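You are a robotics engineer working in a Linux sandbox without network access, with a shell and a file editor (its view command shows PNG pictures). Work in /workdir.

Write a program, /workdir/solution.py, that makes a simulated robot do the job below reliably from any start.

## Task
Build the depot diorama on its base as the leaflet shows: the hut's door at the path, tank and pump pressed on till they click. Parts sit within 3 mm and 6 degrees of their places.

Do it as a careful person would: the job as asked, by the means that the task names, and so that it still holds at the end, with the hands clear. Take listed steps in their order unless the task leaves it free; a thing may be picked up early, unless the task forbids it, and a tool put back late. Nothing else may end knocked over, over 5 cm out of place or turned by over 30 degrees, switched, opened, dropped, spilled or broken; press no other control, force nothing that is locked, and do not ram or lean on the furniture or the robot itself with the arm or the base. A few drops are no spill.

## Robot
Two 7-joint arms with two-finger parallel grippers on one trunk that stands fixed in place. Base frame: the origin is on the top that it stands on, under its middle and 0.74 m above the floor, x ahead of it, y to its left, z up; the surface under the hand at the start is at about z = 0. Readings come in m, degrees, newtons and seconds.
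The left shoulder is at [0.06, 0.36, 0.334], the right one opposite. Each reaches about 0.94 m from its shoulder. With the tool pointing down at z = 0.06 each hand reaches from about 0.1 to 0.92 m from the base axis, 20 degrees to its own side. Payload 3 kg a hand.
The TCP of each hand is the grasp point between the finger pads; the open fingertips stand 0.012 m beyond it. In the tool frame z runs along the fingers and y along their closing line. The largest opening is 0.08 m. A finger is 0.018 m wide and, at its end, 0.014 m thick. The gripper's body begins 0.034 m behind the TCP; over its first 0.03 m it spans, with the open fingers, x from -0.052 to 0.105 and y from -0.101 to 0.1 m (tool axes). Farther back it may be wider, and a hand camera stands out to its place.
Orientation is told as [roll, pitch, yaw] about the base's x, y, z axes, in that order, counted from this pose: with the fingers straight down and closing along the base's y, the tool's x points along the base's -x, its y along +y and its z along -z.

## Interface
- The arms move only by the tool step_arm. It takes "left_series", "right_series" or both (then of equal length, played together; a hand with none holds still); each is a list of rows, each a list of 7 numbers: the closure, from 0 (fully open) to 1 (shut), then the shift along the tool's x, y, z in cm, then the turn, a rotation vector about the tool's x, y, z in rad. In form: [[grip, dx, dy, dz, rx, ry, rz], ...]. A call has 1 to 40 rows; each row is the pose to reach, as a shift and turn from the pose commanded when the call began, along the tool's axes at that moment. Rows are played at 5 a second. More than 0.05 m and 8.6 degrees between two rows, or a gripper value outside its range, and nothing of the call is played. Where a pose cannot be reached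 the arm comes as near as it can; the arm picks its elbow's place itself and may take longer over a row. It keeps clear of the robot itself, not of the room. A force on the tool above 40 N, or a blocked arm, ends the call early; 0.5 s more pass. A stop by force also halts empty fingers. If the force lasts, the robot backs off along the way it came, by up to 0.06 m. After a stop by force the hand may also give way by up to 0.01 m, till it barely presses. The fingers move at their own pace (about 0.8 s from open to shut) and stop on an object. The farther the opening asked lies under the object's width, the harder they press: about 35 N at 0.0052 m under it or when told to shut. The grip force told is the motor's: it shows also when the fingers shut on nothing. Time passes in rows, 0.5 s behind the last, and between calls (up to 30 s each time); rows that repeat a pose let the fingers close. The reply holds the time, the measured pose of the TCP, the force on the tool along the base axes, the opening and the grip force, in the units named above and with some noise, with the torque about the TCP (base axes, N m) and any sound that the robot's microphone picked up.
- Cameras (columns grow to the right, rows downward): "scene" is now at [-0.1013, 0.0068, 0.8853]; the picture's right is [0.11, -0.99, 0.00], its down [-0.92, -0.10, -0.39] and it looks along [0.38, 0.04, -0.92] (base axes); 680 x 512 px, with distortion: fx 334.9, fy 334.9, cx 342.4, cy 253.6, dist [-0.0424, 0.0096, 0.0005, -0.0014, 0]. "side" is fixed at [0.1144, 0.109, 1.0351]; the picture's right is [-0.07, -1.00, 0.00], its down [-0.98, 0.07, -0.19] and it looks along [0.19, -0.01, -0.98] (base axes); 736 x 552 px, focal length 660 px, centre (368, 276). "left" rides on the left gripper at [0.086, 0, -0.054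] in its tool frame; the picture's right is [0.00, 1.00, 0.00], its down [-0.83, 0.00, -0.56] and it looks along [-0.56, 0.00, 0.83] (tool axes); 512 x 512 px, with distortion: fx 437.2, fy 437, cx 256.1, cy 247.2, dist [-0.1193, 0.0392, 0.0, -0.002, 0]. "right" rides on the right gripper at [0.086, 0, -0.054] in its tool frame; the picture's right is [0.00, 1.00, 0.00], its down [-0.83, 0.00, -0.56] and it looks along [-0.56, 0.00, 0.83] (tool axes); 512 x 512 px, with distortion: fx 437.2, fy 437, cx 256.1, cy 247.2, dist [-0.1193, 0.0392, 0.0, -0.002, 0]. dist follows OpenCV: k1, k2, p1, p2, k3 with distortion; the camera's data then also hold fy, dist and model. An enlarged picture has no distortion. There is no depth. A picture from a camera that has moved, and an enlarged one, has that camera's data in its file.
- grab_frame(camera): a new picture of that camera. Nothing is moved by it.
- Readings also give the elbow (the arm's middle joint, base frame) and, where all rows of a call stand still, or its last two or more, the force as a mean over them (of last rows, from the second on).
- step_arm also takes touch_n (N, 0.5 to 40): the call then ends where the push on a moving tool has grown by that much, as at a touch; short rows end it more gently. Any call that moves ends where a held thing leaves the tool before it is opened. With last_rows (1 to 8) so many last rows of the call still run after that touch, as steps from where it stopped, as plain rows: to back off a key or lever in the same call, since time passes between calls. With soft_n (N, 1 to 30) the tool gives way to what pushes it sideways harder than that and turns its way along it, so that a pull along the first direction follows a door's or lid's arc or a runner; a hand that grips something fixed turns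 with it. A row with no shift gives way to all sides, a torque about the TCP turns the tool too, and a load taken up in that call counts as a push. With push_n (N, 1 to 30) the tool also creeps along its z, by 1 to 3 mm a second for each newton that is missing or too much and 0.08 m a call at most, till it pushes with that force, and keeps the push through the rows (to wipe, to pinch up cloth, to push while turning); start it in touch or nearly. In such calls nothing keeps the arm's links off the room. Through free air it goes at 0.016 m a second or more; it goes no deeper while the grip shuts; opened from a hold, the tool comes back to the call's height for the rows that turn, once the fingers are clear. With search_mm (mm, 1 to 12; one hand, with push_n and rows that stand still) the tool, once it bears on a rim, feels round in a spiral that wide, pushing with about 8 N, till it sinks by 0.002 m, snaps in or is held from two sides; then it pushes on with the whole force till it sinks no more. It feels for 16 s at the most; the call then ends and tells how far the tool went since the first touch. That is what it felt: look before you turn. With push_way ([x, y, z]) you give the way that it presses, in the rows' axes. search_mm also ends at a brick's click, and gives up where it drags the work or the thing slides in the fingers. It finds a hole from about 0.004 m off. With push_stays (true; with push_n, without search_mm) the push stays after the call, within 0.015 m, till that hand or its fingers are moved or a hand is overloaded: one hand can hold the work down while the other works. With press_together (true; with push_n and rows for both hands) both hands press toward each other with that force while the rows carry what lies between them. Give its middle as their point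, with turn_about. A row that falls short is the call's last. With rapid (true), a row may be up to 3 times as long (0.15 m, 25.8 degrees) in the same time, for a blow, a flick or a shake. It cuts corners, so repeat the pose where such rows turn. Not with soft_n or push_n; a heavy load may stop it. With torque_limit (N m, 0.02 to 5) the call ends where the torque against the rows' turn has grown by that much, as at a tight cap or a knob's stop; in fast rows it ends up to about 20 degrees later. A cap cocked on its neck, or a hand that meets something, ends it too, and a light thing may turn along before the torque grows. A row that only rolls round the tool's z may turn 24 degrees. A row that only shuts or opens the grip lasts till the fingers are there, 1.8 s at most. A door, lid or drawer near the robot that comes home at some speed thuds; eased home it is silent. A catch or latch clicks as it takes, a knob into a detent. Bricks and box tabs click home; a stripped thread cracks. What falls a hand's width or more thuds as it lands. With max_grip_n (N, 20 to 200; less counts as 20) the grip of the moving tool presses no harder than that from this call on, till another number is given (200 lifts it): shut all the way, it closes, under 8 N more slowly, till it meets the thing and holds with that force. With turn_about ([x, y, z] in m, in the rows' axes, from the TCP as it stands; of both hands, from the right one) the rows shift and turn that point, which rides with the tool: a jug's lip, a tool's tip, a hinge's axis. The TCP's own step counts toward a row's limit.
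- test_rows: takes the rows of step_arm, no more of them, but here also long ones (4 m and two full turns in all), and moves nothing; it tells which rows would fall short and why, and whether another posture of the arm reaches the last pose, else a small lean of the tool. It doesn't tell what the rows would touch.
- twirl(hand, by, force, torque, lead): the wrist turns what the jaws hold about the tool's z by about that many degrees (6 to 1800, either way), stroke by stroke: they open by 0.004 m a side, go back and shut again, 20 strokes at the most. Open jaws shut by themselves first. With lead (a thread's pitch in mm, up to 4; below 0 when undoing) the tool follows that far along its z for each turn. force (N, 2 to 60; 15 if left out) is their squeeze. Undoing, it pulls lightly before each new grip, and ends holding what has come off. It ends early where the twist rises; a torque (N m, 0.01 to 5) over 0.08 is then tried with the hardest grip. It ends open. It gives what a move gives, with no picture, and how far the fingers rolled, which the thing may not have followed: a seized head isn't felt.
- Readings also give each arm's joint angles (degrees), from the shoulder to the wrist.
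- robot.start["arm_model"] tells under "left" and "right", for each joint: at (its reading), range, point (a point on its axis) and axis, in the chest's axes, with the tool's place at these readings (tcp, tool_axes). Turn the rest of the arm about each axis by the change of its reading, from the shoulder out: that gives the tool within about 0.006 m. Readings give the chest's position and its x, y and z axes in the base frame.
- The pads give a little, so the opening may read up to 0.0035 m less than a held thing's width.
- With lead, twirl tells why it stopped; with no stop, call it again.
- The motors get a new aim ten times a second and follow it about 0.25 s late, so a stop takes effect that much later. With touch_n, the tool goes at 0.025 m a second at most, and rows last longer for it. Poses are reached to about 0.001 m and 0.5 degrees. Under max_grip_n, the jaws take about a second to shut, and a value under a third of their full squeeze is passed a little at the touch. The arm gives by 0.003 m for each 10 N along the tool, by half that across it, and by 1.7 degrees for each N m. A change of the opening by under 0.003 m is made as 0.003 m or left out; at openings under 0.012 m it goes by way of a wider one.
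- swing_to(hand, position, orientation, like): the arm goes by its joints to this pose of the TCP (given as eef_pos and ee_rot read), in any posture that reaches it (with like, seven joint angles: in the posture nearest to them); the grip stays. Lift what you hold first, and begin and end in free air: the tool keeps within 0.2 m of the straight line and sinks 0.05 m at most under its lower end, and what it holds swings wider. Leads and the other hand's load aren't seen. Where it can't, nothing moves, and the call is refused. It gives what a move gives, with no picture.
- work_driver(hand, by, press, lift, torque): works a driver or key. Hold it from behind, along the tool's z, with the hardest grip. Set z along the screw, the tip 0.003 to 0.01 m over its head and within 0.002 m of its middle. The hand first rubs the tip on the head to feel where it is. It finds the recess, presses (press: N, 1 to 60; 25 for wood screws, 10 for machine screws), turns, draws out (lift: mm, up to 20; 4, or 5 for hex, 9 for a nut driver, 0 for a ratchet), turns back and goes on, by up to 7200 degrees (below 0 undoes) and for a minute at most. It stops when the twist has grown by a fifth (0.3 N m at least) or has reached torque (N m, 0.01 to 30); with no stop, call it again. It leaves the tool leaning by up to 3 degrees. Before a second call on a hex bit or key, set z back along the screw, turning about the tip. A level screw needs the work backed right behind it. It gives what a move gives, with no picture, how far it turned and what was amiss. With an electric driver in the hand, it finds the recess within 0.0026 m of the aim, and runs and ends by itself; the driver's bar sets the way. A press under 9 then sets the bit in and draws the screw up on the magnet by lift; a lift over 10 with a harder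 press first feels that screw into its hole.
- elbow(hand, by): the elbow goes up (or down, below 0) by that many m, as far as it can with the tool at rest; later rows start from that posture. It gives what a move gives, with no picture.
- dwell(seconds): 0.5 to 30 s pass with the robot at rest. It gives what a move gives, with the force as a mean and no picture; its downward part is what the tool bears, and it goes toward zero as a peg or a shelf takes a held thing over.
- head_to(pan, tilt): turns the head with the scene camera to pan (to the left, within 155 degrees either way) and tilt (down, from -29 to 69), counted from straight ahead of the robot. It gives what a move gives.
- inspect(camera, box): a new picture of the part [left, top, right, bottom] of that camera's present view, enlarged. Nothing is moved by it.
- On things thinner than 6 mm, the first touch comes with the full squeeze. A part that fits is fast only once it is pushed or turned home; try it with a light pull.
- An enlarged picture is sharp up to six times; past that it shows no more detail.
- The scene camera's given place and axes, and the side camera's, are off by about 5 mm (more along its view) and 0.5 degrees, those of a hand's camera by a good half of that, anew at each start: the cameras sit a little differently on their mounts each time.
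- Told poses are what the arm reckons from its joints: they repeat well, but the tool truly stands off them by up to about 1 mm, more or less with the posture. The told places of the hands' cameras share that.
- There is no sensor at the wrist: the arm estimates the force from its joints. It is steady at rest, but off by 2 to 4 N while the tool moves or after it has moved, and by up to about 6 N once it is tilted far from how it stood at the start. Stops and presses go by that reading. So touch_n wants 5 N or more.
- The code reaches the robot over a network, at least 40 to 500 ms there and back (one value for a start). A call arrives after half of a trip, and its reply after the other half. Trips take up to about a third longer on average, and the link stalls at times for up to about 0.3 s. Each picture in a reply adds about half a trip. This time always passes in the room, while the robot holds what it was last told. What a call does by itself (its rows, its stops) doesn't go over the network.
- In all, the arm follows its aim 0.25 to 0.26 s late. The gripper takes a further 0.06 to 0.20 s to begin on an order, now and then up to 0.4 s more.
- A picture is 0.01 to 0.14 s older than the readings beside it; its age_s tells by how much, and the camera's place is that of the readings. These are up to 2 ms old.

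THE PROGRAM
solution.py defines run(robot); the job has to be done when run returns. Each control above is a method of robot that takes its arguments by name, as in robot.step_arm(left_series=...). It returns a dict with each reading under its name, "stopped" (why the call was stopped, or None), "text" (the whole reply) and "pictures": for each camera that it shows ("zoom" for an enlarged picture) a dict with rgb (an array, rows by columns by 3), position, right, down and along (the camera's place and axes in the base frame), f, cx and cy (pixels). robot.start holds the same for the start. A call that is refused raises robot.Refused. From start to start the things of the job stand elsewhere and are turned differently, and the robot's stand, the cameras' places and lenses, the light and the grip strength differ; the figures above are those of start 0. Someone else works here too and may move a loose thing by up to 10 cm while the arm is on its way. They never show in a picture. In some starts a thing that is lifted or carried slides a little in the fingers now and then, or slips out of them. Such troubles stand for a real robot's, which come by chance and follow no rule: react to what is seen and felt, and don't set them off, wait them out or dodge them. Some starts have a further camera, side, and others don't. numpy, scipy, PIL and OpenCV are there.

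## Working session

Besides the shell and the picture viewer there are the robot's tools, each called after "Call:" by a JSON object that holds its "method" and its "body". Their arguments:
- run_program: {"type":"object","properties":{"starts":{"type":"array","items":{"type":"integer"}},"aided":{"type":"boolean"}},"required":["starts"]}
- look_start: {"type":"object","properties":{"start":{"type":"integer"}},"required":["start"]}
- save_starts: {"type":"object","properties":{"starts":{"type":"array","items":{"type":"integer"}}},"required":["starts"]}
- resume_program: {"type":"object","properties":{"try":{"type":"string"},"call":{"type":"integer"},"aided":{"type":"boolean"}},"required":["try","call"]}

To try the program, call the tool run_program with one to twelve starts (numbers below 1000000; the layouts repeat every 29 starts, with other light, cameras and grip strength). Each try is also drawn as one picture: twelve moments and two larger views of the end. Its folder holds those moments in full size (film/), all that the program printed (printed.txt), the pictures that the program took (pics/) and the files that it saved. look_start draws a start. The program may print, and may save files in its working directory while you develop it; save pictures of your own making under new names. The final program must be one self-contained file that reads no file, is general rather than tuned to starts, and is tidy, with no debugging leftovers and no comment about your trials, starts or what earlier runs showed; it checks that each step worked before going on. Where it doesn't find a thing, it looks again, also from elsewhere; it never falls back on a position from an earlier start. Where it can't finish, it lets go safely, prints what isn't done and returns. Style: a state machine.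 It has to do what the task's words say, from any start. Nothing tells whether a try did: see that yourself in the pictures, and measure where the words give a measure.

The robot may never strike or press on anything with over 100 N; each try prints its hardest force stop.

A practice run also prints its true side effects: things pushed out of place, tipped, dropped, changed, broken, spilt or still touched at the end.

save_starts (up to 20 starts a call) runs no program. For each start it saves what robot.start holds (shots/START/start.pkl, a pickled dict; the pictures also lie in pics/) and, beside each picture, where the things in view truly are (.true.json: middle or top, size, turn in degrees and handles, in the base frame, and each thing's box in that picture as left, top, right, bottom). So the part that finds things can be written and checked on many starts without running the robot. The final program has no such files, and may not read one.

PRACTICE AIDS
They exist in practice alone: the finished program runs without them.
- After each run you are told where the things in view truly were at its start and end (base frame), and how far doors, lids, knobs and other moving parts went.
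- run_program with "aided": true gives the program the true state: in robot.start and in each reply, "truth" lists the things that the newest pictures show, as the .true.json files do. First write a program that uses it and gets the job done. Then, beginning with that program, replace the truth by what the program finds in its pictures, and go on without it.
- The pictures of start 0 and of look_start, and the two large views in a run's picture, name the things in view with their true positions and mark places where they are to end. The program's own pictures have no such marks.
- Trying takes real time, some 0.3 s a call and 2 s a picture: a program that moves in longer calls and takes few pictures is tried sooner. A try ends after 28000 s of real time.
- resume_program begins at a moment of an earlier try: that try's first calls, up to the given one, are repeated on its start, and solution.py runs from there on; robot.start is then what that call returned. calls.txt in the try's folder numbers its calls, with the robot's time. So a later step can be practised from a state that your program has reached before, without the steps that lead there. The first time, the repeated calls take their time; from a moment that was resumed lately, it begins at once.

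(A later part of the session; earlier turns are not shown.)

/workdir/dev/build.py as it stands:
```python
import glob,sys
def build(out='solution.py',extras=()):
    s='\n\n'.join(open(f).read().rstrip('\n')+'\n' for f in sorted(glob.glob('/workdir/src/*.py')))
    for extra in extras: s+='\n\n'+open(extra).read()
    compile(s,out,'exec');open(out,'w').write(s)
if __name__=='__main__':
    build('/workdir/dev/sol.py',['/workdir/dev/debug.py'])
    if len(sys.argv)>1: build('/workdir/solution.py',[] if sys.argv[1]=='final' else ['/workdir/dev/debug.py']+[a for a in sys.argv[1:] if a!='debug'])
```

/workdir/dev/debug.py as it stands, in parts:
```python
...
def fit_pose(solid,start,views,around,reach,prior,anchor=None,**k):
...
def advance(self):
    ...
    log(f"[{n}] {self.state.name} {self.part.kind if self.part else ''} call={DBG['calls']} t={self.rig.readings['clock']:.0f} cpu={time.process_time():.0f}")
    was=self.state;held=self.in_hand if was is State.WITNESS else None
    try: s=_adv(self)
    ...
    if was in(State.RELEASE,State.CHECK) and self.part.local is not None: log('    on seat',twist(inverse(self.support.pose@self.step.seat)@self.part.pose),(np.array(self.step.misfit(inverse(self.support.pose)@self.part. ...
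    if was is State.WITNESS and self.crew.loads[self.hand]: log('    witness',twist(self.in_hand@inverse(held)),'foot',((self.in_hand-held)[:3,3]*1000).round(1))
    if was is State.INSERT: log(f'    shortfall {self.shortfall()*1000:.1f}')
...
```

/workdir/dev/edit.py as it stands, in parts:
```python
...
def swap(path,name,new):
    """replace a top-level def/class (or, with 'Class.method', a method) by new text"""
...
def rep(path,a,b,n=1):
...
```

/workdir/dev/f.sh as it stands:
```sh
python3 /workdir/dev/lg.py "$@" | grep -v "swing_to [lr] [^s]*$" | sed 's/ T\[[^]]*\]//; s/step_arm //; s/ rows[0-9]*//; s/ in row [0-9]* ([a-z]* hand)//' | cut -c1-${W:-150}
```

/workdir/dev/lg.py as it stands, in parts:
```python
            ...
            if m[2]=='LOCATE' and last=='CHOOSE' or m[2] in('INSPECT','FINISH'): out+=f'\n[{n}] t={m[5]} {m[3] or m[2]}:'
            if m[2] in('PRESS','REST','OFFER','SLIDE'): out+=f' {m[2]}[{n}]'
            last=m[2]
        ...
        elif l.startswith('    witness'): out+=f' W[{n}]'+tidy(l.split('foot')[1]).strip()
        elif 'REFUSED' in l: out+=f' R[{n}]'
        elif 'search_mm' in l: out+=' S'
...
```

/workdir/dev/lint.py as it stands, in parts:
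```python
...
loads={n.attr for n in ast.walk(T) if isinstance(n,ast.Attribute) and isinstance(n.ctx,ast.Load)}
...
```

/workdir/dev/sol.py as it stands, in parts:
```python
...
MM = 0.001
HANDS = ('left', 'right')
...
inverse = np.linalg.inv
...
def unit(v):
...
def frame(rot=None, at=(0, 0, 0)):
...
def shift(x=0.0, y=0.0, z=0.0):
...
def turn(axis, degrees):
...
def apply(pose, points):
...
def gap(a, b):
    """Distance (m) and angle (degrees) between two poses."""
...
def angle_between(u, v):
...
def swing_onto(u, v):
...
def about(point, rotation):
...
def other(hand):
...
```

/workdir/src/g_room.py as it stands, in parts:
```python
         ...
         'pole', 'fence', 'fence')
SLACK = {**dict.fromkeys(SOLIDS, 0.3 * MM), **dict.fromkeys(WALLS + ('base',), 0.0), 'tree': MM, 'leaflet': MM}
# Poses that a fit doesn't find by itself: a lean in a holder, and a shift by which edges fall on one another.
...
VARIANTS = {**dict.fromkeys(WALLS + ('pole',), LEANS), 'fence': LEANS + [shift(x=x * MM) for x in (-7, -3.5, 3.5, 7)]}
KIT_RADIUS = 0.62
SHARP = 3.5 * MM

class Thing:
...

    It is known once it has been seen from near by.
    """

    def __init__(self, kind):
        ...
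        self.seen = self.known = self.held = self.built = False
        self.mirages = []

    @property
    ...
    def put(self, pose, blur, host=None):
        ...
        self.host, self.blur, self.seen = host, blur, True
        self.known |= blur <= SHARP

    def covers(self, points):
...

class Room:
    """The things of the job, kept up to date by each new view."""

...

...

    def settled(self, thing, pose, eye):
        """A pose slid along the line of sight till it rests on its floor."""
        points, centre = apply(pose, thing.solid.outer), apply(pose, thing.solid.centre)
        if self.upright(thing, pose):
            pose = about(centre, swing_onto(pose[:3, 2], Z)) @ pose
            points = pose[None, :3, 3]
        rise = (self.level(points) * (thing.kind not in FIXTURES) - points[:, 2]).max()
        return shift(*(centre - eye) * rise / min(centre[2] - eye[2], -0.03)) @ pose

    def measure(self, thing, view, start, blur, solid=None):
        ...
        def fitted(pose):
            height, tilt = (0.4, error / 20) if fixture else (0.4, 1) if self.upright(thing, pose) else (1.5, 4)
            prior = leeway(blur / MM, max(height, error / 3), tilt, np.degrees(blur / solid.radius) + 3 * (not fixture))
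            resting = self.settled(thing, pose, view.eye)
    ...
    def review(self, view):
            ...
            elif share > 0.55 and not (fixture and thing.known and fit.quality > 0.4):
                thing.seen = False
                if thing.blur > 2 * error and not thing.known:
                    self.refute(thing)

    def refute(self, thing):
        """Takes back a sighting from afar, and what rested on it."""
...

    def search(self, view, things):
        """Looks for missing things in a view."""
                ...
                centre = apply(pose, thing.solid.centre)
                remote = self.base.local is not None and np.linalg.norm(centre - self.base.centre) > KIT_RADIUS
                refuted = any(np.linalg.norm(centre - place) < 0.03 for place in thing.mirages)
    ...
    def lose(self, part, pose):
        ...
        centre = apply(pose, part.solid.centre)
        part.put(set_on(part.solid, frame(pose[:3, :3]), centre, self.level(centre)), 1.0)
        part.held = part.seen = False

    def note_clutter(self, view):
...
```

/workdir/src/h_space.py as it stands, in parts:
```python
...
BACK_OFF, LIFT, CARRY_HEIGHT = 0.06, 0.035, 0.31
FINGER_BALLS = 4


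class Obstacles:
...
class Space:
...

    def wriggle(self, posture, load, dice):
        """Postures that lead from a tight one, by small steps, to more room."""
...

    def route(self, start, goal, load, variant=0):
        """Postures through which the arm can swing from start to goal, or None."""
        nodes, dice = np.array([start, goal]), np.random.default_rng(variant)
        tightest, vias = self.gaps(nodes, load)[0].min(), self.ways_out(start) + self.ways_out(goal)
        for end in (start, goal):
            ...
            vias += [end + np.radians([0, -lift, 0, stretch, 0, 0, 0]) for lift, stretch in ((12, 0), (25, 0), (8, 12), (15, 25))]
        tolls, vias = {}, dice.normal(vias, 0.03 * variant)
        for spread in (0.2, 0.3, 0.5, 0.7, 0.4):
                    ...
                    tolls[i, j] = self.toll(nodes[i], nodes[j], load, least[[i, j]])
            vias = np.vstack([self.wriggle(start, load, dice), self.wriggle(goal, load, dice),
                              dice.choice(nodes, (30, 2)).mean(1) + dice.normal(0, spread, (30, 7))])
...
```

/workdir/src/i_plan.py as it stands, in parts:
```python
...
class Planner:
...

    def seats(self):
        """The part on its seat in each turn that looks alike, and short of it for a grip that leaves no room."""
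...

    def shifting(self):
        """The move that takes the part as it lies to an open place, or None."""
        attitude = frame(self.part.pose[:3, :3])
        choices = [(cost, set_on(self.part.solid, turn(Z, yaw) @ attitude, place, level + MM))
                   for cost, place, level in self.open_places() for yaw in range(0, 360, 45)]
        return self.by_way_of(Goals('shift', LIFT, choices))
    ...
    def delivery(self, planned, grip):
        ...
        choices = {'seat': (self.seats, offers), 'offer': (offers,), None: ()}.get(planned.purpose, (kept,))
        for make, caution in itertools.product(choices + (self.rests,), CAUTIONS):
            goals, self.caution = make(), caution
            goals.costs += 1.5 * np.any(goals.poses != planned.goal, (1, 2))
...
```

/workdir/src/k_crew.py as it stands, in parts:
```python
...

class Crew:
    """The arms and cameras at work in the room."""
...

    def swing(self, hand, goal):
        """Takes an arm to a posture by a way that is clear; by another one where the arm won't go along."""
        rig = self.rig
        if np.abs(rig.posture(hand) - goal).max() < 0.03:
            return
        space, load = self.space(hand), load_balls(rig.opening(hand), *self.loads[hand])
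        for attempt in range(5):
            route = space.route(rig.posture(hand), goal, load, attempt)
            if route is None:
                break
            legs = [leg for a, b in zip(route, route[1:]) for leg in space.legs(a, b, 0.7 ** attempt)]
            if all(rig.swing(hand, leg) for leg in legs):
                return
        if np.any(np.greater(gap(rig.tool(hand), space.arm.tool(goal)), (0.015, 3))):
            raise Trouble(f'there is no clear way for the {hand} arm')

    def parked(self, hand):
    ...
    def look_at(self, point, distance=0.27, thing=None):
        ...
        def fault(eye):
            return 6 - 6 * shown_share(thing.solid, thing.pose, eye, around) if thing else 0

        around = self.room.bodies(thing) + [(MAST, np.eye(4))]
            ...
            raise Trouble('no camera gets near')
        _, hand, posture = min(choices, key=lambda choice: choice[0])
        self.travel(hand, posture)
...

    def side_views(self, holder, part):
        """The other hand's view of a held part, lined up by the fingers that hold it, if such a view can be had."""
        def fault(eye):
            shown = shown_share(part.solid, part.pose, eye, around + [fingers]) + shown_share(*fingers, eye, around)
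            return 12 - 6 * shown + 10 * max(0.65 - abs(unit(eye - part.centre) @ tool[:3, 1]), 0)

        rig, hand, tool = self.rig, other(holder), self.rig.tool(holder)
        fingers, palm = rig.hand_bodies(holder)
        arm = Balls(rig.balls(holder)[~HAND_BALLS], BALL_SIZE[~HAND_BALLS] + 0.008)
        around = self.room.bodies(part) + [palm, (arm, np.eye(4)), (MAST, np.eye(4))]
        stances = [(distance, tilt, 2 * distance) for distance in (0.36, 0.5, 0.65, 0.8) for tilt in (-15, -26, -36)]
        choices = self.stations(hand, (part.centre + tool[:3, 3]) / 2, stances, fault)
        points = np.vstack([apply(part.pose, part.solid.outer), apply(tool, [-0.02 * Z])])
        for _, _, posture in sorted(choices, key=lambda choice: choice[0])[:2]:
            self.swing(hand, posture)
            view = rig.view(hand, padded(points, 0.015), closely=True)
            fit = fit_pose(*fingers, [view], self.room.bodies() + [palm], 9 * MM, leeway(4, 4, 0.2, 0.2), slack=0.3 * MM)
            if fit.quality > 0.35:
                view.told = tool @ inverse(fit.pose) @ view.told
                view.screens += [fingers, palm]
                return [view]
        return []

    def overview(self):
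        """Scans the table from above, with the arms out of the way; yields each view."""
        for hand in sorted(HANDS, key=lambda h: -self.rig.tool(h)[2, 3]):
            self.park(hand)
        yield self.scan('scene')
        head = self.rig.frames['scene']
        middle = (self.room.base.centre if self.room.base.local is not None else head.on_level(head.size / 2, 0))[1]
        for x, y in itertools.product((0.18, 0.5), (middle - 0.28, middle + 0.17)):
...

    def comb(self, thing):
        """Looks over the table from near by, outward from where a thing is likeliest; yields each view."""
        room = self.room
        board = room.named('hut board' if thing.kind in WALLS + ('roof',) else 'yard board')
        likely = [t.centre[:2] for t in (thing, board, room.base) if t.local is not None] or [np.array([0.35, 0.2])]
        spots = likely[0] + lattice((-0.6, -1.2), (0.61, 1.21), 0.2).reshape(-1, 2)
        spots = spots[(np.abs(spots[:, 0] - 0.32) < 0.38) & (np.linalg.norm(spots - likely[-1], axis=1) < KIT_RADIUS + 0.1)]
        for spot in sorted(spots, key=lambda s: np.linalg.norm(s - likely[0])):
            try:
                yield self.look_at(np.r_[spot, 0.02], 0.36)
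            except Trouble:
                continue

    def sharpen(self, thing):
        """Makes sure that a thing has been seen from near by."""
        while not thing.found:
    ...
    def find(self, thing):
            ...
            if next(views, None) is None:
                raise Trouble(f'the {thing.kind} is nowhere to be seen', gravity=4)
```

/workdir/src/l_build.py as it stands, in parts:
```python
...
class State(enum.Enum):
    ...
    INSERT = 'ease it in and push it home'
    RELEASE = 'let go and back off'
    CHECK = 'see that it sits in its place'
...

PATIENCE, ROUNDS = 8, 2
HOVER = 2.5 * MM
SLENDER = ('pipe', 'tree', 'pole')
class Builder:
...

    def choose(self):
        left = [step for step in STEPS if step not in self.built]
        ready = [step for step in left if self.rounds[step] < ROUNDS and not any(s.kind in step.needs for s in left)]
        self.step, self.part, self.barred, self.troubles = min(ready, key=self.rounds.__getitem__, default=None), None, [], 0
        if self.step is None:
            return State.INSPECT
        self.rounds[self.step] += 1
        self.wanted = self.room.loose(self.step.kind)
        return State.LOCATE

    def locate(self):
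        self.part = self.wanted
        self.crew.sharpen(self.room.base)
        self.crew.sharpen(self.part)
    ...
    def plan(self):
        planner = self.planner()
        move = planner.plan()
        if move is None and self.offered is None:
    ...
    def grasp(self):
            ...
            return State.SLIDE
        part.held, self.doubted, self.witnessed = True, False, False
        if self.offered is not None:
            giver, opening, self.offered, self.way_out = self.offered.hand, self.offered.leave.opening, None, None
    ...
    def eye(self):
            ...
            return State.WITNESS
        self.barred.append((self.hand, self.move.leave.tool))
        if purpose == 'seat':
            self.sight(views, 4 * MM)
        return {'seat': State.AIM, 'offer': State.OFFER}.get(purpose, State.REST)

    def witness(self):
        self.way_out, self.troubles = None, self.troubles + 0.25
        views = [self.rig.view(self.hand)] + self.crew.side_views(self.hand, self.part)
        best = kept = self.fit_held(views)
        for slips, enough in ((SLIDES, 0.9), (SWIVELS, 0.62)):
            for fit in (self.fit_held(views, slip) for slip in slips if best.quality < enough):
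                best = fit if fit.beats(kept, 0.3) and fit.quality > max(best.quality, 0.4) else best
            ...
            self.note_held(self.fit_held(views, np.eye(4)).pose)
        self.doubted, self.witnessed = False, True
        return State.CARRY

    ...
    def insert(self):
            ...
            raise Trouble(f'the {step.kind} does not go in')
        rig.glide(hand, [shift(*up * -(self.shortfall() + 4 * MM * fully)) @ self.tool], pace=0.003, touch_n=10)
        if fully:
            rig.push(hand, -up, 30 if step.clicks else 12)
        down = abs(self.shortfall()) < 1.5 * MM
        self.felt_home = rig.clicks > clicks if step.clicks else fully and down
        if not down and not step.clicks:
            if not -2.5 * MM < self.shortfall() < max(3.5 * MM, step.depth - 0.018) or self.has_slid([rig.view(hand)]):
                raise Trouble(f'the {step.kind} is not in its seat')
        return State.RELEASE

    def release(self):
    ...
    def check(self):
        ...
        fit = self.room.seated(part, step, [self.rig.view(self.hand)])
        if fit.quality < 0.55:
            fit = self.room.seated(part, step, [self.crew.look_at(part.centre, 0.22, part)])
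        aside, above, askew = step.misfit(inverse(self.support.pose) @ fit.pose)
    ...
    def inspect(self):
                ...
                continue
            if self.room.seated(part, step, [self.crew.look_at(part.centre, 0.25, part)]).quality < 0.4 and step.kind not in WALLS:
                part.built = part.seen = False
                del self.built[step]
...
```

```bash
cd /workdir; cat src/f_search.py; grep -n "class Fit" -A28 src/c_vision.py; grep -n "^def fit_pose" -A45 src/c_vision.py
```

```text
# ------------------------------------------------ finding things in pictures

FLOORS = [MATERIALS.index(m) for m in ('table', 'board', 'ground', 'grass', 'stone')]
SCREENS = [MATERIALS.index(m) for m in ('robot', 'rubber', 'paper', 'figure')]
STRANGE = 9.0


class Balls:
    """An arm as a body that hides things."""

    def __init__(self, centres, radii):
        self.centres, self.radii = centres, radii

    def cast(self, origin, rays):
        to = self.centres - origin
        along = rays @ to.T
        hit = ((to * to).sum(1) - along ** 2 < self.radii ** 2) & (along > 0)
        ray = np.flatnonzero(hit.any(1))
        depth = np.where(hit[ray], along[ray], np.inf).min(1)
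        return ray, depth, np.full(len(ray), MATERIALS.index('robot')), np.tile(Z, (len(ray), 1))


def lattice(low, high, step):
    return np.stack(np.meshgrid(*(np.arange(a, b, step) for a, b in zip(low, high))), -1)


def best_of(scored, count):
    return sorted(scored, key=lambda entry: -entry[0])[:count]


def colour_gain(view, bodies):
    """The gain that gives the floors in a view their true colours, or None if it shows too little of them."""
    pixels = lattice((8, 8), view.size - 8, view.size[0] / 28).reshape(-1, 2)
    body, _, material, normal = trace(bodies + view.screens, view.eye, view.rays(pixels))
    floor = (body >= 0) & np.isin(material, FLOORS[:3]) & (normal[:, 2] > 0.9)
    columns, rows = pixels[floor].astype(int).T
    gains = np.log(ALBEDO[material[floor]] / (cv2.blur(view.rgb, (5, 5))[rows, columns] + 0.5))
    level = gains.mean(1, keepdims=True)
    likely = (np.abs(gains - level).max(1) < 0.2) & (np.abs(level[:, 0]) < 1)
    gains, spread = gains[likely], ((gains - level) / 0.04 + level / 0.35)[likely]
    alike = np.linalg.norm(spread[:, None] - spread, axis=-1) < 1
    if len(gains) < 25 or alike.sum(1).max() < 25:
        return None
    return np.exp(np.median(gains[alike[alike.sum(1).argmax()]], axis=0))


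def resting_turns(kind):
    """For each way that a thing can rest, the orientations to try; and the degrees between them."""
    if kind == 'leaflet':
        return [[turn(Z, -90 + yaw) for yaw in (0, -10, 10, -20, 20, -30, 30)]], 10
    step = 10 if kind in FIXTURES else 15
    upright = [turn(Z, yaw) for yaw in (range(0, 360 // FOLDS[kind], step) if FOLDS[kind] else [0])]
    return [upright] + [[turn(Z, yaw) @ turn(*lie) for yaw in range(0, 360, step)] for lie in LIES.get(kind, ())], step


def set_on(solid, rotation, place, level):
    """The pose of a body so turned, with its centre over a place and its lowest point on a level."""
    centre = apply(rotation, solid.centre)
    return shift(*(place[:2] - centre[:2]), level - apply(rotation, solid.outer)[:, 2].min()) @ rotation


class Sketch:
    """A view in coarse cells, set against what the known bodies would show there."""

    def __init__(self, view, bodies, cell):
        self.view = view
        across = view.size[0] * view.pixel_size(view.on_level(view.size / 2, 0))
        self.stride = view.size[0] / np.clip(across / cell, 100, 260)
        self.shape = tuple((view.size / self.stride).astype(int)[::-1])
        small = cv2.resize(view.image, None, fx=1 / self.stride, fy=1 / self.stride, interpolation=cv2.INTER_AREA)
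        self.tones = tone(small[:self.shape[0], :self.shape[1]]).reshape(-1, 3)
        self.rays = view.rays(self.pixels(lattice((0, 0), self.shape[::-1], 1).reshape(-1, 2)))
        self.depth, self.level = np.full(len(self.rays), np.inf), np.zeros(len(self.rays))
        self.misfit, self.hidden = np.zeros(len(self.rays)), np.ones(len(self.rays), bool)
        self.likeness = {}
        self.add(bodies + view.screens)

    @property
    def strange(self):
        return ((self.misfit >= STRANGE) & ~self.hidden).reshape(self.shape)

    def pixels(self, cells):
        return (cells + 0.5) * self.stride - 0.5

    def add(self, bodies):
        _, depth, material, normal = trace(bodies, self.view.eye, self.rays)
        new = depth < self.depth
        self.depth[new], self.hidden[new] = depth[new], np.isin(material[new], SCREENS)
        self.misfit[new] = np.minimum(unlike(self.tones[new], shaded(material[new], normal[new])), STRANGE)
        floor = new & np.isin(material, FLOORS)
        self.level[floor] = self.view.eye[2] + depth[floor] * self.rays[floor, 2]

    def evidence(self, material):
        """For each cell, how much better (to 1) or worse (to -1) this material would explain it."""
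        if material not in self.likeness:
            self.likeness[material] = np.minimum.reduce(
                [unlike(self.tones, tone(light * ALBEDO[material])) for light in (0.62, 1)]).clip(0, 1.3 * STRANGE)
        better = (self.misfit - self.likeness[material]) / (self.misfit + self.likeness[material] + 1)
        return np.where(self.hidden, 0, better).reshape(self.shape).astype(np.float32)

    def span(self, length):
        """A length on the table in the view's middle, as an odd number of cells."""
        return int(length / self.view.pixel_size(self.view.on_level(self.view.size / 2, 0)) / self.stride) | 1

    def clutter(self):
        """Cells in strange patches that are larger than any part."""
        def disc(size):
            return cv2.getStructuringElement(cv2.MORPH_ELLIPSE, (self.span(size),) * 2)

        odd = ((self.misfit > STRANGE / 3) & ~self.hidden).reshape(self.shape)
        patches = cv2.morphologyEx(odd.astype(np.uint8), cv2.MORPH_CLOSE, disc(0.02))
        core = cv2.blur(patches.astype(np.float32), (self.span(0.13),) * 2, borderType=cv2.BORDER_REPLICATE) > 0.75
        return (cv2.dilate(core.astype(np.uint8), disc(0.1)) & patches).astype(bool)

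    def stencil(self, solid, pose):
        """Cells spread over a body's picture, their materials, the cells of a rim round it, and each one's area."""
        corners = (self.view.project(apply(pose, solid.outer)) + 0.5) / self.stride - 0.5
        step = np.sqrt(np.prod(np.ptp(corners, axis=0)) / 500)
        near = int(1.2 / step) + 1
        cells = lattice(corners.min(0) - (near + 2) * step, corners.max(0) + (near + 2) * step, step)
        body, _, material, _ = trace([(solid, pose)], self.view.eye, self.view.rays(self.pixels(cells)).reshape(-1, 3))
        away = cv2.distanceTransform((body < 0).reshape(cells.shape[:2]).astype(np.uint8), cv2.DIST_L2, 3)
        return cells[away == 0], material[body == 0], cells[(away > near) & (away <= near + 2)], step ** 2

    def slide(self, solid, pose, maps, reach):
        """The best of the places within reach (m) of a pose: its evidence in m2 and as a share, and the pose."""
        cells, material, rim, area = self.stencil(solid, pose)
        centre = apply(pose, solid.centre)
        moves = np.c_[lattice((-5, -5), (6, 6), 1).reshape(-1, 2) * reach / 5, np.zeros(121)]
        slid = np.r_[cells, rim] + (self.view.project(centre + moves) - self.view.project(centre))[:, None] / self.stride
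        slid = np.clip(slid.round().astype(int) + 1, 0, np.add(self.shape[::-1], 1))
        scores = maps[np.r_[material, np.full(len(rim), -1)], slid[..., 1], slid[..., 0]].sum(1)
        best = scores.argmax()
        return (scores[best] * area * (self.stride * self.view.pixel_size(centre)) ** 2,
                scores[best] / max(len(cells), 1), shift(*moves[best]) @ pose)

    def likely_cells(self, kind, rotations, maps, most):
        """Cells that have a thing's colours around them, and little else that is strange."""
        def around(cells, size):
            return cv2.blur(cells.astype(np.float32), (size | 1,) * 2, borderType=cv2.BORDER_CONSTANT)

        solid = LOOKS[kind]
        width, middle = self.span(1.6 * solid.radius), self.view.on_level(self.view.size / 2, 0)
        votes, promise = np.clip(3 * maps[:, 1:-1, 1:-1] - 0.6, 0, 1), np.zeros(self.shape)
        for rotation in rotations:
            _, materials, _, area = self.stencil(solid, set_on(solid, rotation, middle, 0))
            shares = np.sqrt(np.bincount(materials) * area) / width
            promise = np.maximum(promise, sum(np.tanh(around(votes[m], width) / shares[m] ** 2) * shares[m] / shares.sum()
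                                              for m in set(materials)))
        promise *= (1 - around(self.strange & (votes.max(0) == 0), 2 * width)) ** 2
        if kind not in FIXTURES:
            promise *= 1 - 0.75 * around(self.clutter(), width)
        promise = around(promise, width // 2)
        for _ in range(most):
            row, column = np.unravel_index(promise.argmax(), self.shape)
            if promise[row, column] < 0.05:
                return
            cv2.circle(promise, (int(column), int(row)), int(0.8 * width), 0, -1)
            yield row, column

    def candidates(self, kind, most=5):
        """Poses in which a thing would explain strange cells; the best first."""
        solid, (turns, step) = LOOKS[kind], resting_turns(kind)
        maps = np.zeros((len(MATERIALS) + 1, *np.add(self.shape, 2)), np.float32)
        for material in set(solid.materials):
            maps[material, 1:-1, 1:-1] = self.evidence(material)
        if kind not in FIXTURES:
            maps[-1] = -maps.max(0)
        found = []
        for row, column in self.likely_cells(kind, [lie[0] for lie in turns], maps, most):
            level, here = self.level.reshape(self.shape)[row, column], []
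            for lie in turns:
                height = apply(set_on(solid, lie[0], Z, level), solid.centre)[2]
                place = self.view.on_level(self.pixels(np.array([column, row])), height)
                tries = [self.slide(solid, set_on(solid, rotation, place, level), maps, 0.55 * solid.radius)
                         for rotation in lie]
                for _, share, pose in best_of(tries, 2):
                    turned = [about(apply(pose, solid.centre), turn(Z, step * k / 3)) @ pose for k in (-1, 0, 1)]
                    if share > 0:
                        here += best_of([self.slide(solid, p, maps, 0.1 * solid.radius) for p in turned], 1)
            found += best_of(here, 3)
        return [pose for _, share, pose in best_of(found, 8) if share > 0.1]
176:class Fit:
177-    """A pose found in pictures. Its information matrix is for shifts, and turns about the body's centre."""
178-
179-    def __init__(self, pose, quality=0.0, information=None, points=0):
180-        self.pose, self.quality, self.points = pose, quality, points
181-        self.information = np.zeros((6, 6)) if information is None else information
182-
183-    def beats(self, rival, caution=1.0):
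184-        """Whether it is better than another fit by more than chance would make it."""
185-        return self.quality > rival.quality + caution * (0.03 + 0.9 / np.sqrt(self.points + 1))
186-
187-
188-def leeway(sideways, up, tilt, spin):
189-    """The information matrix of a pose known to so many mm and degrees."""
190-    return np.diag(1 / np.r_[np.array([sideways, sideways, up]) * MM, np.radians([tilt, tilt, spin])] ** 2)
191-
192-
193-def offset_from(pose, start, centre):
194-    return np.r_[apply(pose, centre) - apply(start, centre),
195-                 cv2.Rodrigues(pose[:3, :3] @ start[:3, :3].T)[0].ravel()]
196-
197-
198-def nudged(pose, change, centre):
199-    return shift(*change[:3]) @ about(apply(pose, centre), from_twist(np.r_[0, 0, 0, change[3:]])) @ pose
200-
201-
202-def fit_pose(solid, start, views, around, reach, prior, anchor=None, count=300, slack=0.0):
203-    """Moves a body from start till its edges lie on those of the views; its outline may swell a little.
204-
202:def fit_pose(solid, start, views, around, reach, prior, anchor=None, count=300, slack=0.0):
203-    """Moves a body from start till its edges lie on those of the views; its outline may swell a little.
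204-
205-    reach is how far off it may be (m); prior is what is known of its pose beside the views, about
206-    anchor; slack is how truly the model renders its outline (m).
207-    """
208-    pose, anchor, swelling = start, start if anchor is None else anchor, 0.0
209-    for span in (reach, reach / 3, 0):
210-        outlines = [o for o in (Outline(v, solid, pose, around, count) for v in views) if len(o.points) > 4]
211-        if not outlines:
212-            return Fit(start)
213-        known = np.pad(prior, (0, 1))
214-        known[6, 6] = (0.05 * MM + 0.3 * slack + 0.2 * outlines[0].scale) ** -2
215-        for o in outlines:
216-            o.search(int(np.clip(max(span, 2 * slack) / o.scale + 3, 4, 90)))
217-        for width in np.geomspace(0.6, 0.04, 9):
218-            information, pull, matched = np.zeros((7, 7)), np.zeros(7), 0.0
219-            for o in outlines:
220-                sigma = max(0.7, width * span / o.scale, slack / o.scale)
221-                slopes = o.slopes(pose, apply(pose, solid.centre))
222-                miss = o.misses(pose) - swelling * slopes[:, 6:]
223-                like = o.merit * np.exp(-0.5 * (miss / sigma) ** 2)
224-                total = like.sum(1)
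225-                weight = o.weight * total / (total + 0.2) / sigma ** 2 * min(1, 60 / len(total))
226-                information += (slopes.T * weight) @ slopes
227-                pull += slopes.T @ (weight * (like * miss).sum(1) / (total + 1e-9))
228-                tight = max(1.3, (0.25 * MM + slack) / o.scale)
229-                matched += o.weight @ (o.merit * np.exp(-0.5 * (miss / tight) ** 2)).max(1)
230-            change = np.linalg.solve(information + known, pull - known @ np.r_[offset_from(pose, anchor, solid.centre), swelling])
231-            pose, swelling = nudged(pose, change[:6], solid.centre), swelling + change[6]
232-    information -= np.outer(information[6], information[6]) / (information[6, 6] + known[6, 6])
233-    return Fit(pose, matched / sum(o.weight.sum() for o in outlines), information[:6, :6],
234-               sum(len(o.points) for o in outlines))
```

```bash
cd /workdir; cat > dev/drops.py <<'EOF'
import glob,re,sys
for f in sorted(glob.glob('/workdir/runs/*/log.txt')):
    if len(sys.argv)>1 and f.split('/')[-2][:3]<sys.argv[1]: continue
    st='';legs=[];tg=0
    for l in open(f):
        m=re.match(r'\[(\d+)\] (\w+) (.*) call=(\d+) t=(\d+)',l)
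        if m:
            st=m
            if m[2]=='GRASP': legs=[];tg=int(m[5])
        p=re.search(r'(swing_to|step_arm).* [lr] \[([^\]]*)\]',l)
        if p: legs.append(p[1][:2]+str([round(float(v)) for v in p[2].split()]))
        if ('left the tool' in l and not l.startswith('!!')) or 'slipped out' in l: print(f.split('/')[-2],st[1],st[2],st[3],'dt',int(st[5])-tg,'n',len(legs)-4,*legs[-2:])
        w=re.search(r'witness \[([^\]]*)\]mm \[([^\]]*)\]deg foot \[([^\]]*)\]',l)
        if w and max(abs(float(v)) for v in w[3].split())>3: print('   slide',f.split('/')[-2],st[1],st[3],w[1].split(),w[2].split())
EOF
python3 dev/drops.py | cut -c1-170
```

```text
016_start3 58 CARRY pipe dt 9 n 3 sw[454, -370, 423] sw[495, -224, 339]
016_start3 99 CARRY pump dt 9 n 2 sw[308, -264, 237] sw[319, -219, 240]
018_start5 17 GRASP end wall dt 0 n 0 st[313, 622, 53] st[313, 622, 87]
018_start5 94 GRASP pump dt 0 n 0 st[280, 150, 32] st[279, 148, 40]
018_start5 101 GRASP pump dt 0 n -1 st[283, 149, 29] st[284, 152, 37]
019_start11 35 CARRY end wall dt 8 n 1 st[349, 596, 95] sw[349, 596, 255]
   slide 019_start13 47 door wall ['-5.98', '-0.09', '8.91'] ['-0.14', '-1.65', '-0.09']
019_start13 95 CARRY pump dt 9 n 1 st[275, -17, 77] sw[285, -13, 130]
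020_start11 12 CARRY window wall dt 8 n 2 sw[400, 597, 254] sw[383, 835, 328]
   slide 020_start11 72 tank ['0.17', '-0.23', '20.24'] ['-0.69', '0.13', '-1.53']
   slide 020_start13 21 end wall ['-1.76', '0.07', '0.89'] ['-0.25', '-2.13', '-0.37']
   slide 020_start13 79 pipe ['-0.16', '0.08', '-0.16'] ['1.85', '4.34', '10.91']
020_start4 8 CARRY window wall dt 7 n 1 st[446, 307, 88] sw[456, 308, 158]
   slide 020_start4 193 roof ['-1.6', '-0.22', '3.73'] ['1.52', '-4.8', '0.21']
   slide 020_start4 200 roof ['-0.17', '0.35', '2.13'] ['-1.37', '-10.21', '0.28']
   slide 020_start6 21 end wall ['0.59', '0.32', '15.43'] ['0.11', '-0.57', '-0.08']
   slide 020_start6 135 tree ['0.19', '-0.22', '1.57'] ['0.09', '-2.', '-1.07']
```

```bash
cd /workdir; grep -n "^LIES" -A6 src/b_shapes.py; grep -n "^FOLDS" -A3 src/b_shapes.py; grep -n "^def symmetries" src/*.py; grep -n "upright(" src/*.py | cut -c1-120; grep -n "^def swing_onto" -A5 src/a_head.py; grep -n "class Solid" -A32 src/b_shapes.py
```

```text
322:LIES = {'pipe': ((Y, 84.3),), 'pump': ((Y, 91.4),), 'trestle': ((Y, 87.5), (Y, 154)),
323-        'tank': ((Y, 88.6), (Y, 161)), 'tree': ((Y, 107), (Y, 68)), 'pole': ((X, 90),), 'fence': ((X, 90),),
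324-        'roof': ((X, 126), (Y, 90), (X, 180)), **dict.fromkeys(WALLS, ((X, 90),))}
325-# What a thing is recognised by: a board with its parts, the leaflet by its lowest figures.
326-LOOKS = {**SOLIDS, 'leaflet': Solid(SOLIDS['leaflet'].pieces[2:4] + [('paper', block((-92, 168), (-96, -95), (0, 1)))]),
327-         **{board: Solid(SOLIDS[board].pieces + [(material, points + (x, y, BOARD_TOP)) for kind, x, y in holders
328-                                                 for material, points in SOLIDS[kind].pieces])
319:FOLDS = {**dict.fromkeys(SOLIDS, 2), **dict.fromkeys(('pipe', 'tank', 'pump', 'tree'), 0), 'trestle': 4,
320-         **dict.fromkeys(FIXTURES, 1)}
321-# The ways in which a thing can lie, beside standing upright.
322-LIES = {'pipe': ((Y, 84.3),), 'pump': ((Y, 91.4),), 'trestle': ((Y, 87.5), (Y, 154)),
src/i_plan.py:38:def symmetries(kind, step):
src/g_room.py:124:    def upright(self, thing, pose):
src/g_room.py:132:        if self.upright(thing, pose):
src/g_room.py:141:            height, tilt = (0.4, error / 20) if fixture else (0.4, 1) if self.upright(thing, pose) els
src/l_build.py:132:            if move is None and not self.room.upright(self.part, self.part.pose):
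75:def swing_onto(u, v):
76-    """The smallest turn that takes direction u to direction v."""
77-    axis = np.cross(unit(u), unit(v))
78-    if np.linalg.norm(axis) < 1e-9:
79-        axis = np.cross(u, X if abs(unit(u)[0]) < 0.9 else Y)
80-    return turn(axis, angle_between(u, v))
54:class Solid:
55-    """A rigid body made of coloured convex pieces."""
56-
57-    def __init__(self, pieces, spacing=3.0):
58-        self.pieces, self.hulls, self.materials, self.spacing = pieces, [], [], spacing * MM
59-        planes, edges, normals = [], [], []
60-        for material, points in pieces:
61-            points = np.unique(np.round(points, 4), axis=0) * MM
62-            hull = ConvexHull(points)
63-            _, first, face = np.unique(np.round(hull.equations * [1, 1, 1, 100], 3) + 0.0, axis=0,
64-                                       return_index=True, return_inverse=True)
65-            for i, k in itertools.product(range(len(face)), range(3)):
66-                j = hull.neighbors[i, k]
67-                if i < j and face[i] != face[j]:
68-                    edges.append(points[np.delete(hull.simplices[i], k)])
69-                    normals.append(hull.equations[[i, j], :3])
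70-            planes.append(hull.equations[first])
71-            self.hulls.append(hull)
72-            self.materials.append(MATERIALS.index(material))
73-        self.materials = np.array(self.materials)
74-        self.corners = [h.points[h.vertices] for h in self.hulls]
75-        self.planes = np.vstack(planes)
76-        self.plane_count = np.array([len(p) for p in planes])
77-        self.plane_start = np.cumsum(self.plane_count) - self.plane_count
78-        edges, normals = np.array(edges), np.array(normals)
79-        long_enough = np.linalg.norm(edges[:, 0] - edges[:, 1], axis=1) > 0.3 * MM
80-        self.edges, self.edge_normals = edges[long_enough], normals[long_enough]
81-        self.centres = np.array([(c.min(0) + c.max(0)) / 2 for c in self.corners])
82-        self.radii = np.array([np.linalg.norm(c - m, axis=1).max()
83-                               for c, m in zip(self.corners, self.centres)])
84-        points = np.vstack(self.corners)
85-        self.outer = points[ConvexHull(points).vertices]
86-        self.low, self.high = points.min(0), points.max(0)
```

```bash
cd /workdir; cat > dev/tmp0.py <<'EOF'
from edit import *
L='/workdir/src/l_build.py';P='/workdir/src/i_plan.py';K='/workdir/src/k_crew.py';G='/workdir/src/g_room.py';H='/workdir/src/h_space.py'
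# ---- room
rep(G,"KIT_RADIUS = 0.62\n","KIT_RADIUS, ROLL_RADIUS = 0.62, 0.45\n")
rep(G,"    It is known once it has been seen from near by.\n","    It is known while it stays where it has been seen from near by; its haunt is the last such place.\n")
rep(G,"        self.mirages = []\n","        self.mirages, self.haunt = [], None\n")
rep(G,"        self.known |= blur <= SHARP\n","        if blur <= SHARP:\n            self.known, self.haunt = True, self.centre\n")
swap(G,'Room.upright','''
    def levelled(self, thing, pose, within=4):
        """A pose tipped by up to so many degrees till the thing stands or lies flat on one floor; or None."""
        ups = pose[:3, :3] @ np.transpose([Z, Y, -Y] if thing.kind in FLAT else [Z])
        up = ups[:, ups[2].argmax()]
        pose = about(apply(pose, thing.solid.centre), swing_onto(up, Z)) @ pose
        points = apply(pose, thing.solid.outer)
        feet = self.level(points[points[:, 2] < points[:, 2].min() + MM])
        return pose if thing.kind in FIXTURES or (angle_between(up, Z) < within and not np.ptp(feet)) else None
''')
swap(G,'Room.settled','''
    def settled(self, thing, pose, eye):
        """A pose slid along the line of sight till it rests on its floor."""
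        flat = self.levelled(thing, pose)
        pose = pose if flat is None else flat
        points, centre = apply(pose, thing.solid.outer), apply(pose, thing.solid.centre)
        rise = (self.level(points) * (thing.kind not in FIXTURES) - points[:, 2]).max()
        return shift(*(centre - eye) * rise / min(centre[2] - eye[2], -0.03)) @ pose
''')
rep(G,"""            height, tilt = (0.4, error / 20) if fixture else (0.4, 1) if self.upright(thing, pose) else (1.5, 4)
""","""            height, tilt = (1.5, 4) if self.levelled(thing, pose) is None else (0.4, error / 20 if fixture else 1)
""")
rep(G,"""                thing.seen = False
                if thing.blur > 2 * error and not thing.known:
                    self.refute(thing)
""","""                if thing.blur > 2 * error and not thing.known:
                    self.refute(thing)
                thing.seen = thing.known = False
""")
rep(G,"""    def search(self, view, things):""","""    def beyond(self, thing, points):
        \"\"\"How far points lie outside the region where a thing can be.\"\"\"
        circles = [(self.base.centre, KIT_RADIUS) if self.base.local is not None else (np.array([0.35, 0.2, 0]), 0.9)]
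        circles += [(thing.haunt, ROLL_RADIUS)] if thing.haunt is not None else []
        return np.min([np.linalg.norm(points[..., :2] - centre[:2], axis=-1) - radius for centre, radius in circles], 0)

    def search(self, view, things):""")
rep(G,"remote = self.base.local is not None and np.linalg.norm(centre - self.base.centre) > KIT_RADIUS","remote = self.beyond(thing, centre) > 0")
rep(G,"""self.level(centre)), 1.0)
        part.held = part.seen = False
""","""self.level(centre)), SHARP)
        part.held = part.seen = part.known = False
""")
rep(G,"SLACK = {","FLAT = WALLS + ('fence',)\nSLACK = {")
rep(G,"class Room:",'''def broadside(solid, pose, eye):
    """How large a body looks from an eye, as a share of how large it can look."""
    areas = np.linalg.inv(np.cov(solid.skin[::10].T))
    sight = unit(apply(inverse(pose), eye) - solid.centre)
    return np.sqrt(sight @ areas @ sight / np.linalg.eigvalsh(areas)[-1])


class Room:''')
# ---- crew
swap(K,'Crew.swing','''
    def swing(self, hand, goal):
        """Takes an arm to a posture by a way that is clear; by another one where the arm won't go along."""
        rig, longest = self.rig, 1.0
        if np.abs(rig.posture(hand) - goal).max() < 0.03:
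            return
        space, load = self.space(hand), load_balls(rig.opening(hand), *self.loads[hand])
        for attempt in range(5):
            route = space.route(rig.posture(hand), goal, load, 0.03 * attempt)
            if route is not None:
                if all(rig.swing(hand, leg) for a, b in zip(route, route[1:]) for leg in space.legs(a, b, longest)):
                    return
                longest *= 0.7
        if np.any(np.greater(gap(rig.tool(hand), space.arm.tool(goal)), (0.015, 3))):
            raise Trouble(f'there is no clear way for the {hand} arm', gravity=2)
''')
rep(H,"def route(self, start, goal, load, variant=0):","def route(self, start, goal, load, jitter=0.0):")
rep(H,"        nodes, dice = np.array([start, goal]), np.random.default_rng(variant)\n","        nodes = np.array([start, goal])\n")
rep(H,"dice.normal(vias, 0.03 * variant)","DICE.normal(vias, jitter)")
rep(H,"def wriggle(self, posture, load, dice):","def wriggle(self, posture, load):")
rep(H,"self.wriggle(start, load, dice), self.wriggle(goal, load, dice)","self.wriggle(start, load), self.wriggle(goal, load)")
rep(H,"dice.","DICE.",3)
rep(H,"FINGER_BALLS = 4\n","FINGER_BALLS = 4\nDICE = np.random.default_rng(0)\n")
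rep(K,"""            return 6 - 6 * shown_share(thing.solid, thing.pose, eye, around) if thing else 0
""","""            if thing is None:
                return 0
            return 9 - 6 * (shown_share(thing.solid, thing.pose, eye, around) + min(broadside(thing.solid, thing.pose, eye), 0.5))
""")
swap(K,'Crew.side_views','''
    def side_views(self, holder, part):
        """Another camera's view of a held part, lined up by the fingers that hold it, if such a view can be had."""
        def fault(eye):
            shown = shown_share(part.solid, part.pose, eye, around + [fingers]), shown_share(*fingers, eye, around)
            across = abs(unit(eye - part.centre) @ tool[:3, 1])
            return 12 - 6 * sum(shown) + 10 * max(0.65 - across, 0) if min(shown) > 0.1 else np.inf

        rig, hand, tool = self.rig, other(holder), self.rig.tool(holder)
        fingers, palm = rig.hand_bodies(holder)
        arm = Balls(rig.balls(holder)[~HAND_BALLS], BALL_SIZE[~HAND_BALLS] + 0.008)
        around = self.room.bodies(part) + [palm, (arm, np.eye(4)), (MAST, np.eye(4))]
        stances = [(distance, tilt, 2 * distance) for distance in (0.36, 0.5, 0.65, 0.8) for tilt in (-15, -26, -36)]
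        choices = self.stations(hand, (part.centre + tool[:3, 3]) / 2, stances, fault)
        points = np.vstack([apply(part.pose, part.solid.outer), apply(tool, [-0.02 * Z])])
        for cost, camera, posture in cheapest(choices, 2) + [(fault(rig.frames['scene'].eye), 'scene', PARK[hand])]:
            if cost == np.inf:
                continue
            try:
                self.swing(hand, posture)
            except Trouble:
                continue
            view = rig.view(camera, padded(points, 0.015), closely=True)
            fit = fit_pose(*fingers, [view], self.room.bodies() + [palm], 0.012, leeway(4, 4, 0.2, 0.2), slack=0.3 * MM)
            if fit.quality > 0.35:
                view.told = tool @ inverse(fit.pose) @ view.told
                view.screens += [fingers, palm]
                return [view]
        return []
''')
rep(K,"class Crew:","def cheapest(choices, count):\n    return sorted(choices, key=lambda choice: choice[0])[:count]\n\n\nclass Crew:")
rep(K,"_, hand, posture = min(choices, key=lambda choice: choice[0])","_, hand, posture = cheapest(choices, 1)[0]")
swap(K,'Crew.comb','''
    def comb(self, thing):
        """Looks over the table from near by, outward from where a thing is likeliest; yields each view."""
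        room = self.room
        board = room.named('hut board' if thing.kind in WALLS + ('roof',) else 'yard board')
        likely = [thing.haunt] + [t.centre for t in (thing, board, room.base) if t.local is not None] + [TABLE_MIDDLE]
        likeliest = next(place for place in likely if place is not None)[:2]
        spots = likeliest + lattice((-0.6, -1.2), (0.61, 1.21), 0.2).reshape(-1, 2)
        spots = spots[(np.abs(spots[:, 0] - 0.32) < 0.38) & (room.beyond(thing, spots) < 0.05)]
        for spot in sorted(spots, key=lambda s: np.linalg.norm(s - likeliest)):
            try:
                yield self.look_at(np.r_[spot, 0.02], 0.36)
            except Trouble:
                continue
''')
rep(G,"(np.array([0.35, 0.2, 0]), 0.9)","(TABLE_MIDDLE, 0.9)")
rep(G,"SHARP = 3.5","TABLE_MIDDLE = np.array([0.35, 0.2, 0])\nSHARP = 3.5")
rep(K,"nowhere to be seen', gravity=4)","nowhere to be seen', gravity=8)")
# ---- planner
rep(P,"""        for make, caution in itertools.product(choices + (self.rests,), CAUTIONS):
""","""        choices += (self.rests, lambda: self.shifts(frame(DOWN) @ inverse(grip.pose)))
        for make, caution in itertools.product(choices, CAUTIONS):
""")
swap(P,'Planner.shifting','''
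    def shifting(self):
        """The move that takes the part as it lies to an open place, or None."""
        return self.by_way_of(self.shifts(self.part.pose))
''')
rep(P,"    def seats(self):",'''    def shifts(self, pose):
        """The part in an open place, tilted as in a pose."""
        attitude = frame(pose[:3, :3])
        return Goals('shift', LIFT, [(cost, set_on(self.part.solid, turn(Z, yaw) @ attitude, place, level + MM))
                                     for cost, place, level in self.open_places() for yaw in range(0, 360, 45)])

    def seats(self):''')
# ---- builder
rep(L,"PATIENCE, ROUNDS = 8, 2\n","PATIENCE = 8\n# By how many steps a step is put off when it has failed so often.\nDELAYS = (0, 1.5, 3.5, len(STEPS))\n")
rep(L,"    RELEASE = ","    VERIFY = 'see that it is in before letting go'\n    RELEASE = ")
swap(L,'Builder.planner','''
    def planner(self, caution=None):
        caution = caution or CAUTIONS[self.troubles >= 3]
        return Planner(self.rig, self.room, self.part, self.step, self.barred, self.offered, caution=caution)
''')
swap(L,'Builder.choose','''
    def choose(self):
        left = [step for step in STEPS if step not in self.built]
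        ready = [step for step in left if self.rounds[step] < len(DELAYS)
                 and not any(s.kind in step.needs for s in left) and not any(step.kind in s.needs for s in self.built)]
        self.step = min(ready, key=lambda step: STEPS.index(step) + DELAYS[self.rounds[step]], default=None)
        self.part, self.barred, self.troubles = None, [], 0
        if self.step is None:
            return State.INSPECT
        self.rounds[self.step] += 1
        self.wanted = self.room.loose(self.step.kind)
        return State.LOCATE
''')
rep(L,"not self.room.upright(self.part, self.part.pose):","self.part.pose[2, 2] < 0.98:")
rep(L,"""        planner = self.planner()
        take.tool""","""        planner = self.planner(CAUTIONS[-1])
        take.tool""")
rep(L,"""        part.held, self.doubted, self.witnessed = True, False, False
""","""        self.doubted = self.move.purpose == 'seat' and (part.held or part.pose[2, 2] < 0.98)
        part.held, self.witnessed = True, False
""")
rep(L,"""        self.barred.append((self.hand, self.move.leave.tool))
        if purpose""","""        if purpose""")
rep(L,"""            self.doubted, self.witnessed = True, False
""","""            self.barred.append((self.hand, self.move.leave.tool))
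            self.doubted, self.witnessed = True, False
""")
rep(L,"""    def witness(self):
        self.way_out, self.troubles = None, self.troubles + 0.25
""","""    def study_held(self):
        \"\"\"Measures the held part from two sides, however it may have slid.\"\"\"
""")
rep(L,"""        self.doubted, self.witnessed = False, True
""","""
    def witness(self):
        self.way_out, self.troubles = None, self.troubles + 0.25
        self.study_held()
        self.doubted, self.witnessed = False, True
""")
rep(L,"-(self.shortfall() + 4 * MM * fully))","-max(self.shortfall() + 4 * MM * fully, 0))")
rep(L,"""        down = abs(self.shortfall()) < 1.5 * MM
        self.felt_home = rig.clicks > clicks if step.clicks else fully and down
        if not down and not step.clicks:
            if not -2.5 * MM < self.shortfall() < max(3.5 * MM, step.depth - 0.018) or self.has_slid([rig.view(hand)]):
                raise Trouble(f'the {step.kind} is not in its seat')
        return State.RELEASE
""","""        self.felt_home = rig.clicks > clicks if step.clicks else fully and abs(self.shortfall()) < 1.5 * MM
        return State.RELEASE if self.felt_home else State.VERIFY

    def verify(self):
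        step = self.step
        self.study_held()
        aside, above, askew = step.misfit(inverse(self.support.pose) @ self.part.pose)
        allowed = step.depth if step.clicks else max(step.misfit(self.on_support)[1] + 3.5 * MM, step.depth - 0.015)
        if aside > 4 * MM or above > allowed or askew > 8:
            raise Trouble(f'the {step.kind} is not in its seat')
        return State.RELEASE
""")
rep(L,"        if fit.quality < 0.55:\n","        if fit.quality < 0.55 or not self.felt_home:\n")
rep(L,"""            if self.room.seated(part, step, [self.crew.look_at(part.centre, 0.25, part)]).quality < 0.4 and step.kind not in WALLS:
""","""            fit = self.room.seated(part, step, [self.crew.look_at(part.centre, 0.25, part)])
            if fit.quality < 0.4 and fit.points > 40:
""")
rep('/workdir/dev/debug.py',"if was is State.WITNESS else None","if was in(State.WITNESS,State.VERIFY) else None")
rep('/workdir/dev/debug.py',"if was is State.WITNESS and","if was in(State.WITNESS,State.VERIFY) and")
rep('/workdir/dev/lg.py',"'OFFER','SLIDE')","'OFFER','SLIDE','VERIFY','NUDGE')")
EOF
python3 dev/tmp0.py; python3 dev/build.py; python3 dev/lint.py; python3 - <<'EOF'
import json,glob
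print(open(glob.glob('/workdir/shots/0/pics/*scene*.true.json')[0]).read()[:900])
EOF
```

```text
unused globals ['_']
unused attrs []
long lines 12 of 2723
{"time_s": 0.0, "things": [{"name": "diorama base", "centre": [0.341, 0.143, 0.034], "size": [0.28, 0.204, 0.068], "yaw": -98.0, "tilt": 0, "foot_top_z": [0.0, 0.068], "box": [255, 181, 365, 268]}, {"name": "door wall", "centre": [0.353, 0.423, 0.036], "size": [0.094, 0.005, 0.056], "yaw": -94.0, "tilt": 0, "foot_top_z": [0.008, 0.064], "box": [198, 198, 235, 215]}, {"name": "window wall", "centre": [0.457, 0.416, 0.036], "size": [0.094, 0.005, 0.056], "yaw": -94.0, "tilt": 0, "foot_top_z": [0.008, 0.064], "box": [210, 168, 246, 185]}, {"name": "end wall", "centre": [0.302, 0.427, 0.036], "size": [0.062, 0.005, 0.056], "yaw": -94.0, "tilt": 0, "foot_top_z": [0.008, 0.064], "box": [197, 215, 224, 229]}, {"name": "end wall", "centre": [0.405, 0.42, 0.036], "size": [0.062, 0.005, 0.056], "yaw": -94.0, "tilt": 0, "foot_top_z": [0.008, 0.064], "box": [209, 183, 235, 199]}, {"name": "hut roof"
```

```bash
cd /workdir; cat > dev/dropper.py <<'EOF'
# ---- practice-only: lets parts fall once, to exercise the recovery
DROP=dict(done=set(),legs=None,rng=None,want=None,p=0.6)
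DELAYS=(0,1.5)
_comb=Crew.comb
Crew.comb=lambda s,t: itertools.islice(_comb(s,t),5)
_swing=Rig.swing
def swing(self,hand,posture):
    b=DBG['b']
    if DROP['rng'] is None: DROP['rng']=np.random.default_rng()
    rng=DROP['rng']
    if b.state is State.CARRY and b.crew.loads[hand] and b.step not in DROP['done']:
        if DROP['legs'] is None:
            DROP['legs']=rng.choice([0,0,1,1,2]) if rng.random()<DROP['p'] else 99
        if DROP['legs']==99: DROP['done'].add(b.step);DROP['legs']=None
        elif DROP['legs']==0:
            DROP['done'].add(b.step);DROP['legs']=None
            way=apply(inverse(self.tool(hand)),self.arms[hand].tool(posture)[:3,3]);n=max(int(np.linalg.norm(way)/.045)+1,3);k=rng.integers(1,n)
            c=max(1-(self.opening(hand)+.025)/.08,0)
            self.call('step_arm',**{hand+'_series':[[1.0 if i<k else c,*(way*100*(i+1)/n).tolist(),0,0,0] for i in range(min(k+2,n))]})
            self.set_jaws(hand,.08*(1-c),0);DROP['want']=b.part.kind
            raise Trouble('DROPPED '+b.part.kind)
        else: DROP['legs']-=1
    return _swing(self,hand,posture)
Rig.swing=swing
_call2=Rig.call
def call2(self,control,**a):
    r=_call2(self,control,**a)
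    T=r.get('truth');self.readings.pop('truth',None)
    if DROP['want'] and T:
        T=T if isinstance(T,list) else [t for v in T.values() for t in (v['things'] if isinstance(v,dict) else v if isinstance(v,list) else [])]
        ts=[t for t in T if DROP['want'] in t['name']]
        if ts: log('    TRUTH',[(t['centre'],t['yaw'],t.get('tilt'),t.get('foot_top_z')) for t in ts]);DROP['want']=None
    return r
Rig.call=call2
_scan=Crew.scan
def scan(self,name,points=None):
    b=DBG['b'];lost=b.state is State.LOCATE and not b.part.seen and name in HANDS
    v=_scan(self,name,points)
    if lost: dump(v,f"state/{DBG['n']:03d}_view{DBG['calls']}.pkl")
    return v
Crew.scan=scan
EOF
sed -i "s/        elif 'REFUSED' in l/        elif l.startswith('    TRUTH'): out+=' T'+l[10:].replace(',','').replace('0\.','.')\n&/" dev/lg.py
python3 dev/build.py debug dev/dropper.py
```

```text
(no output)
```

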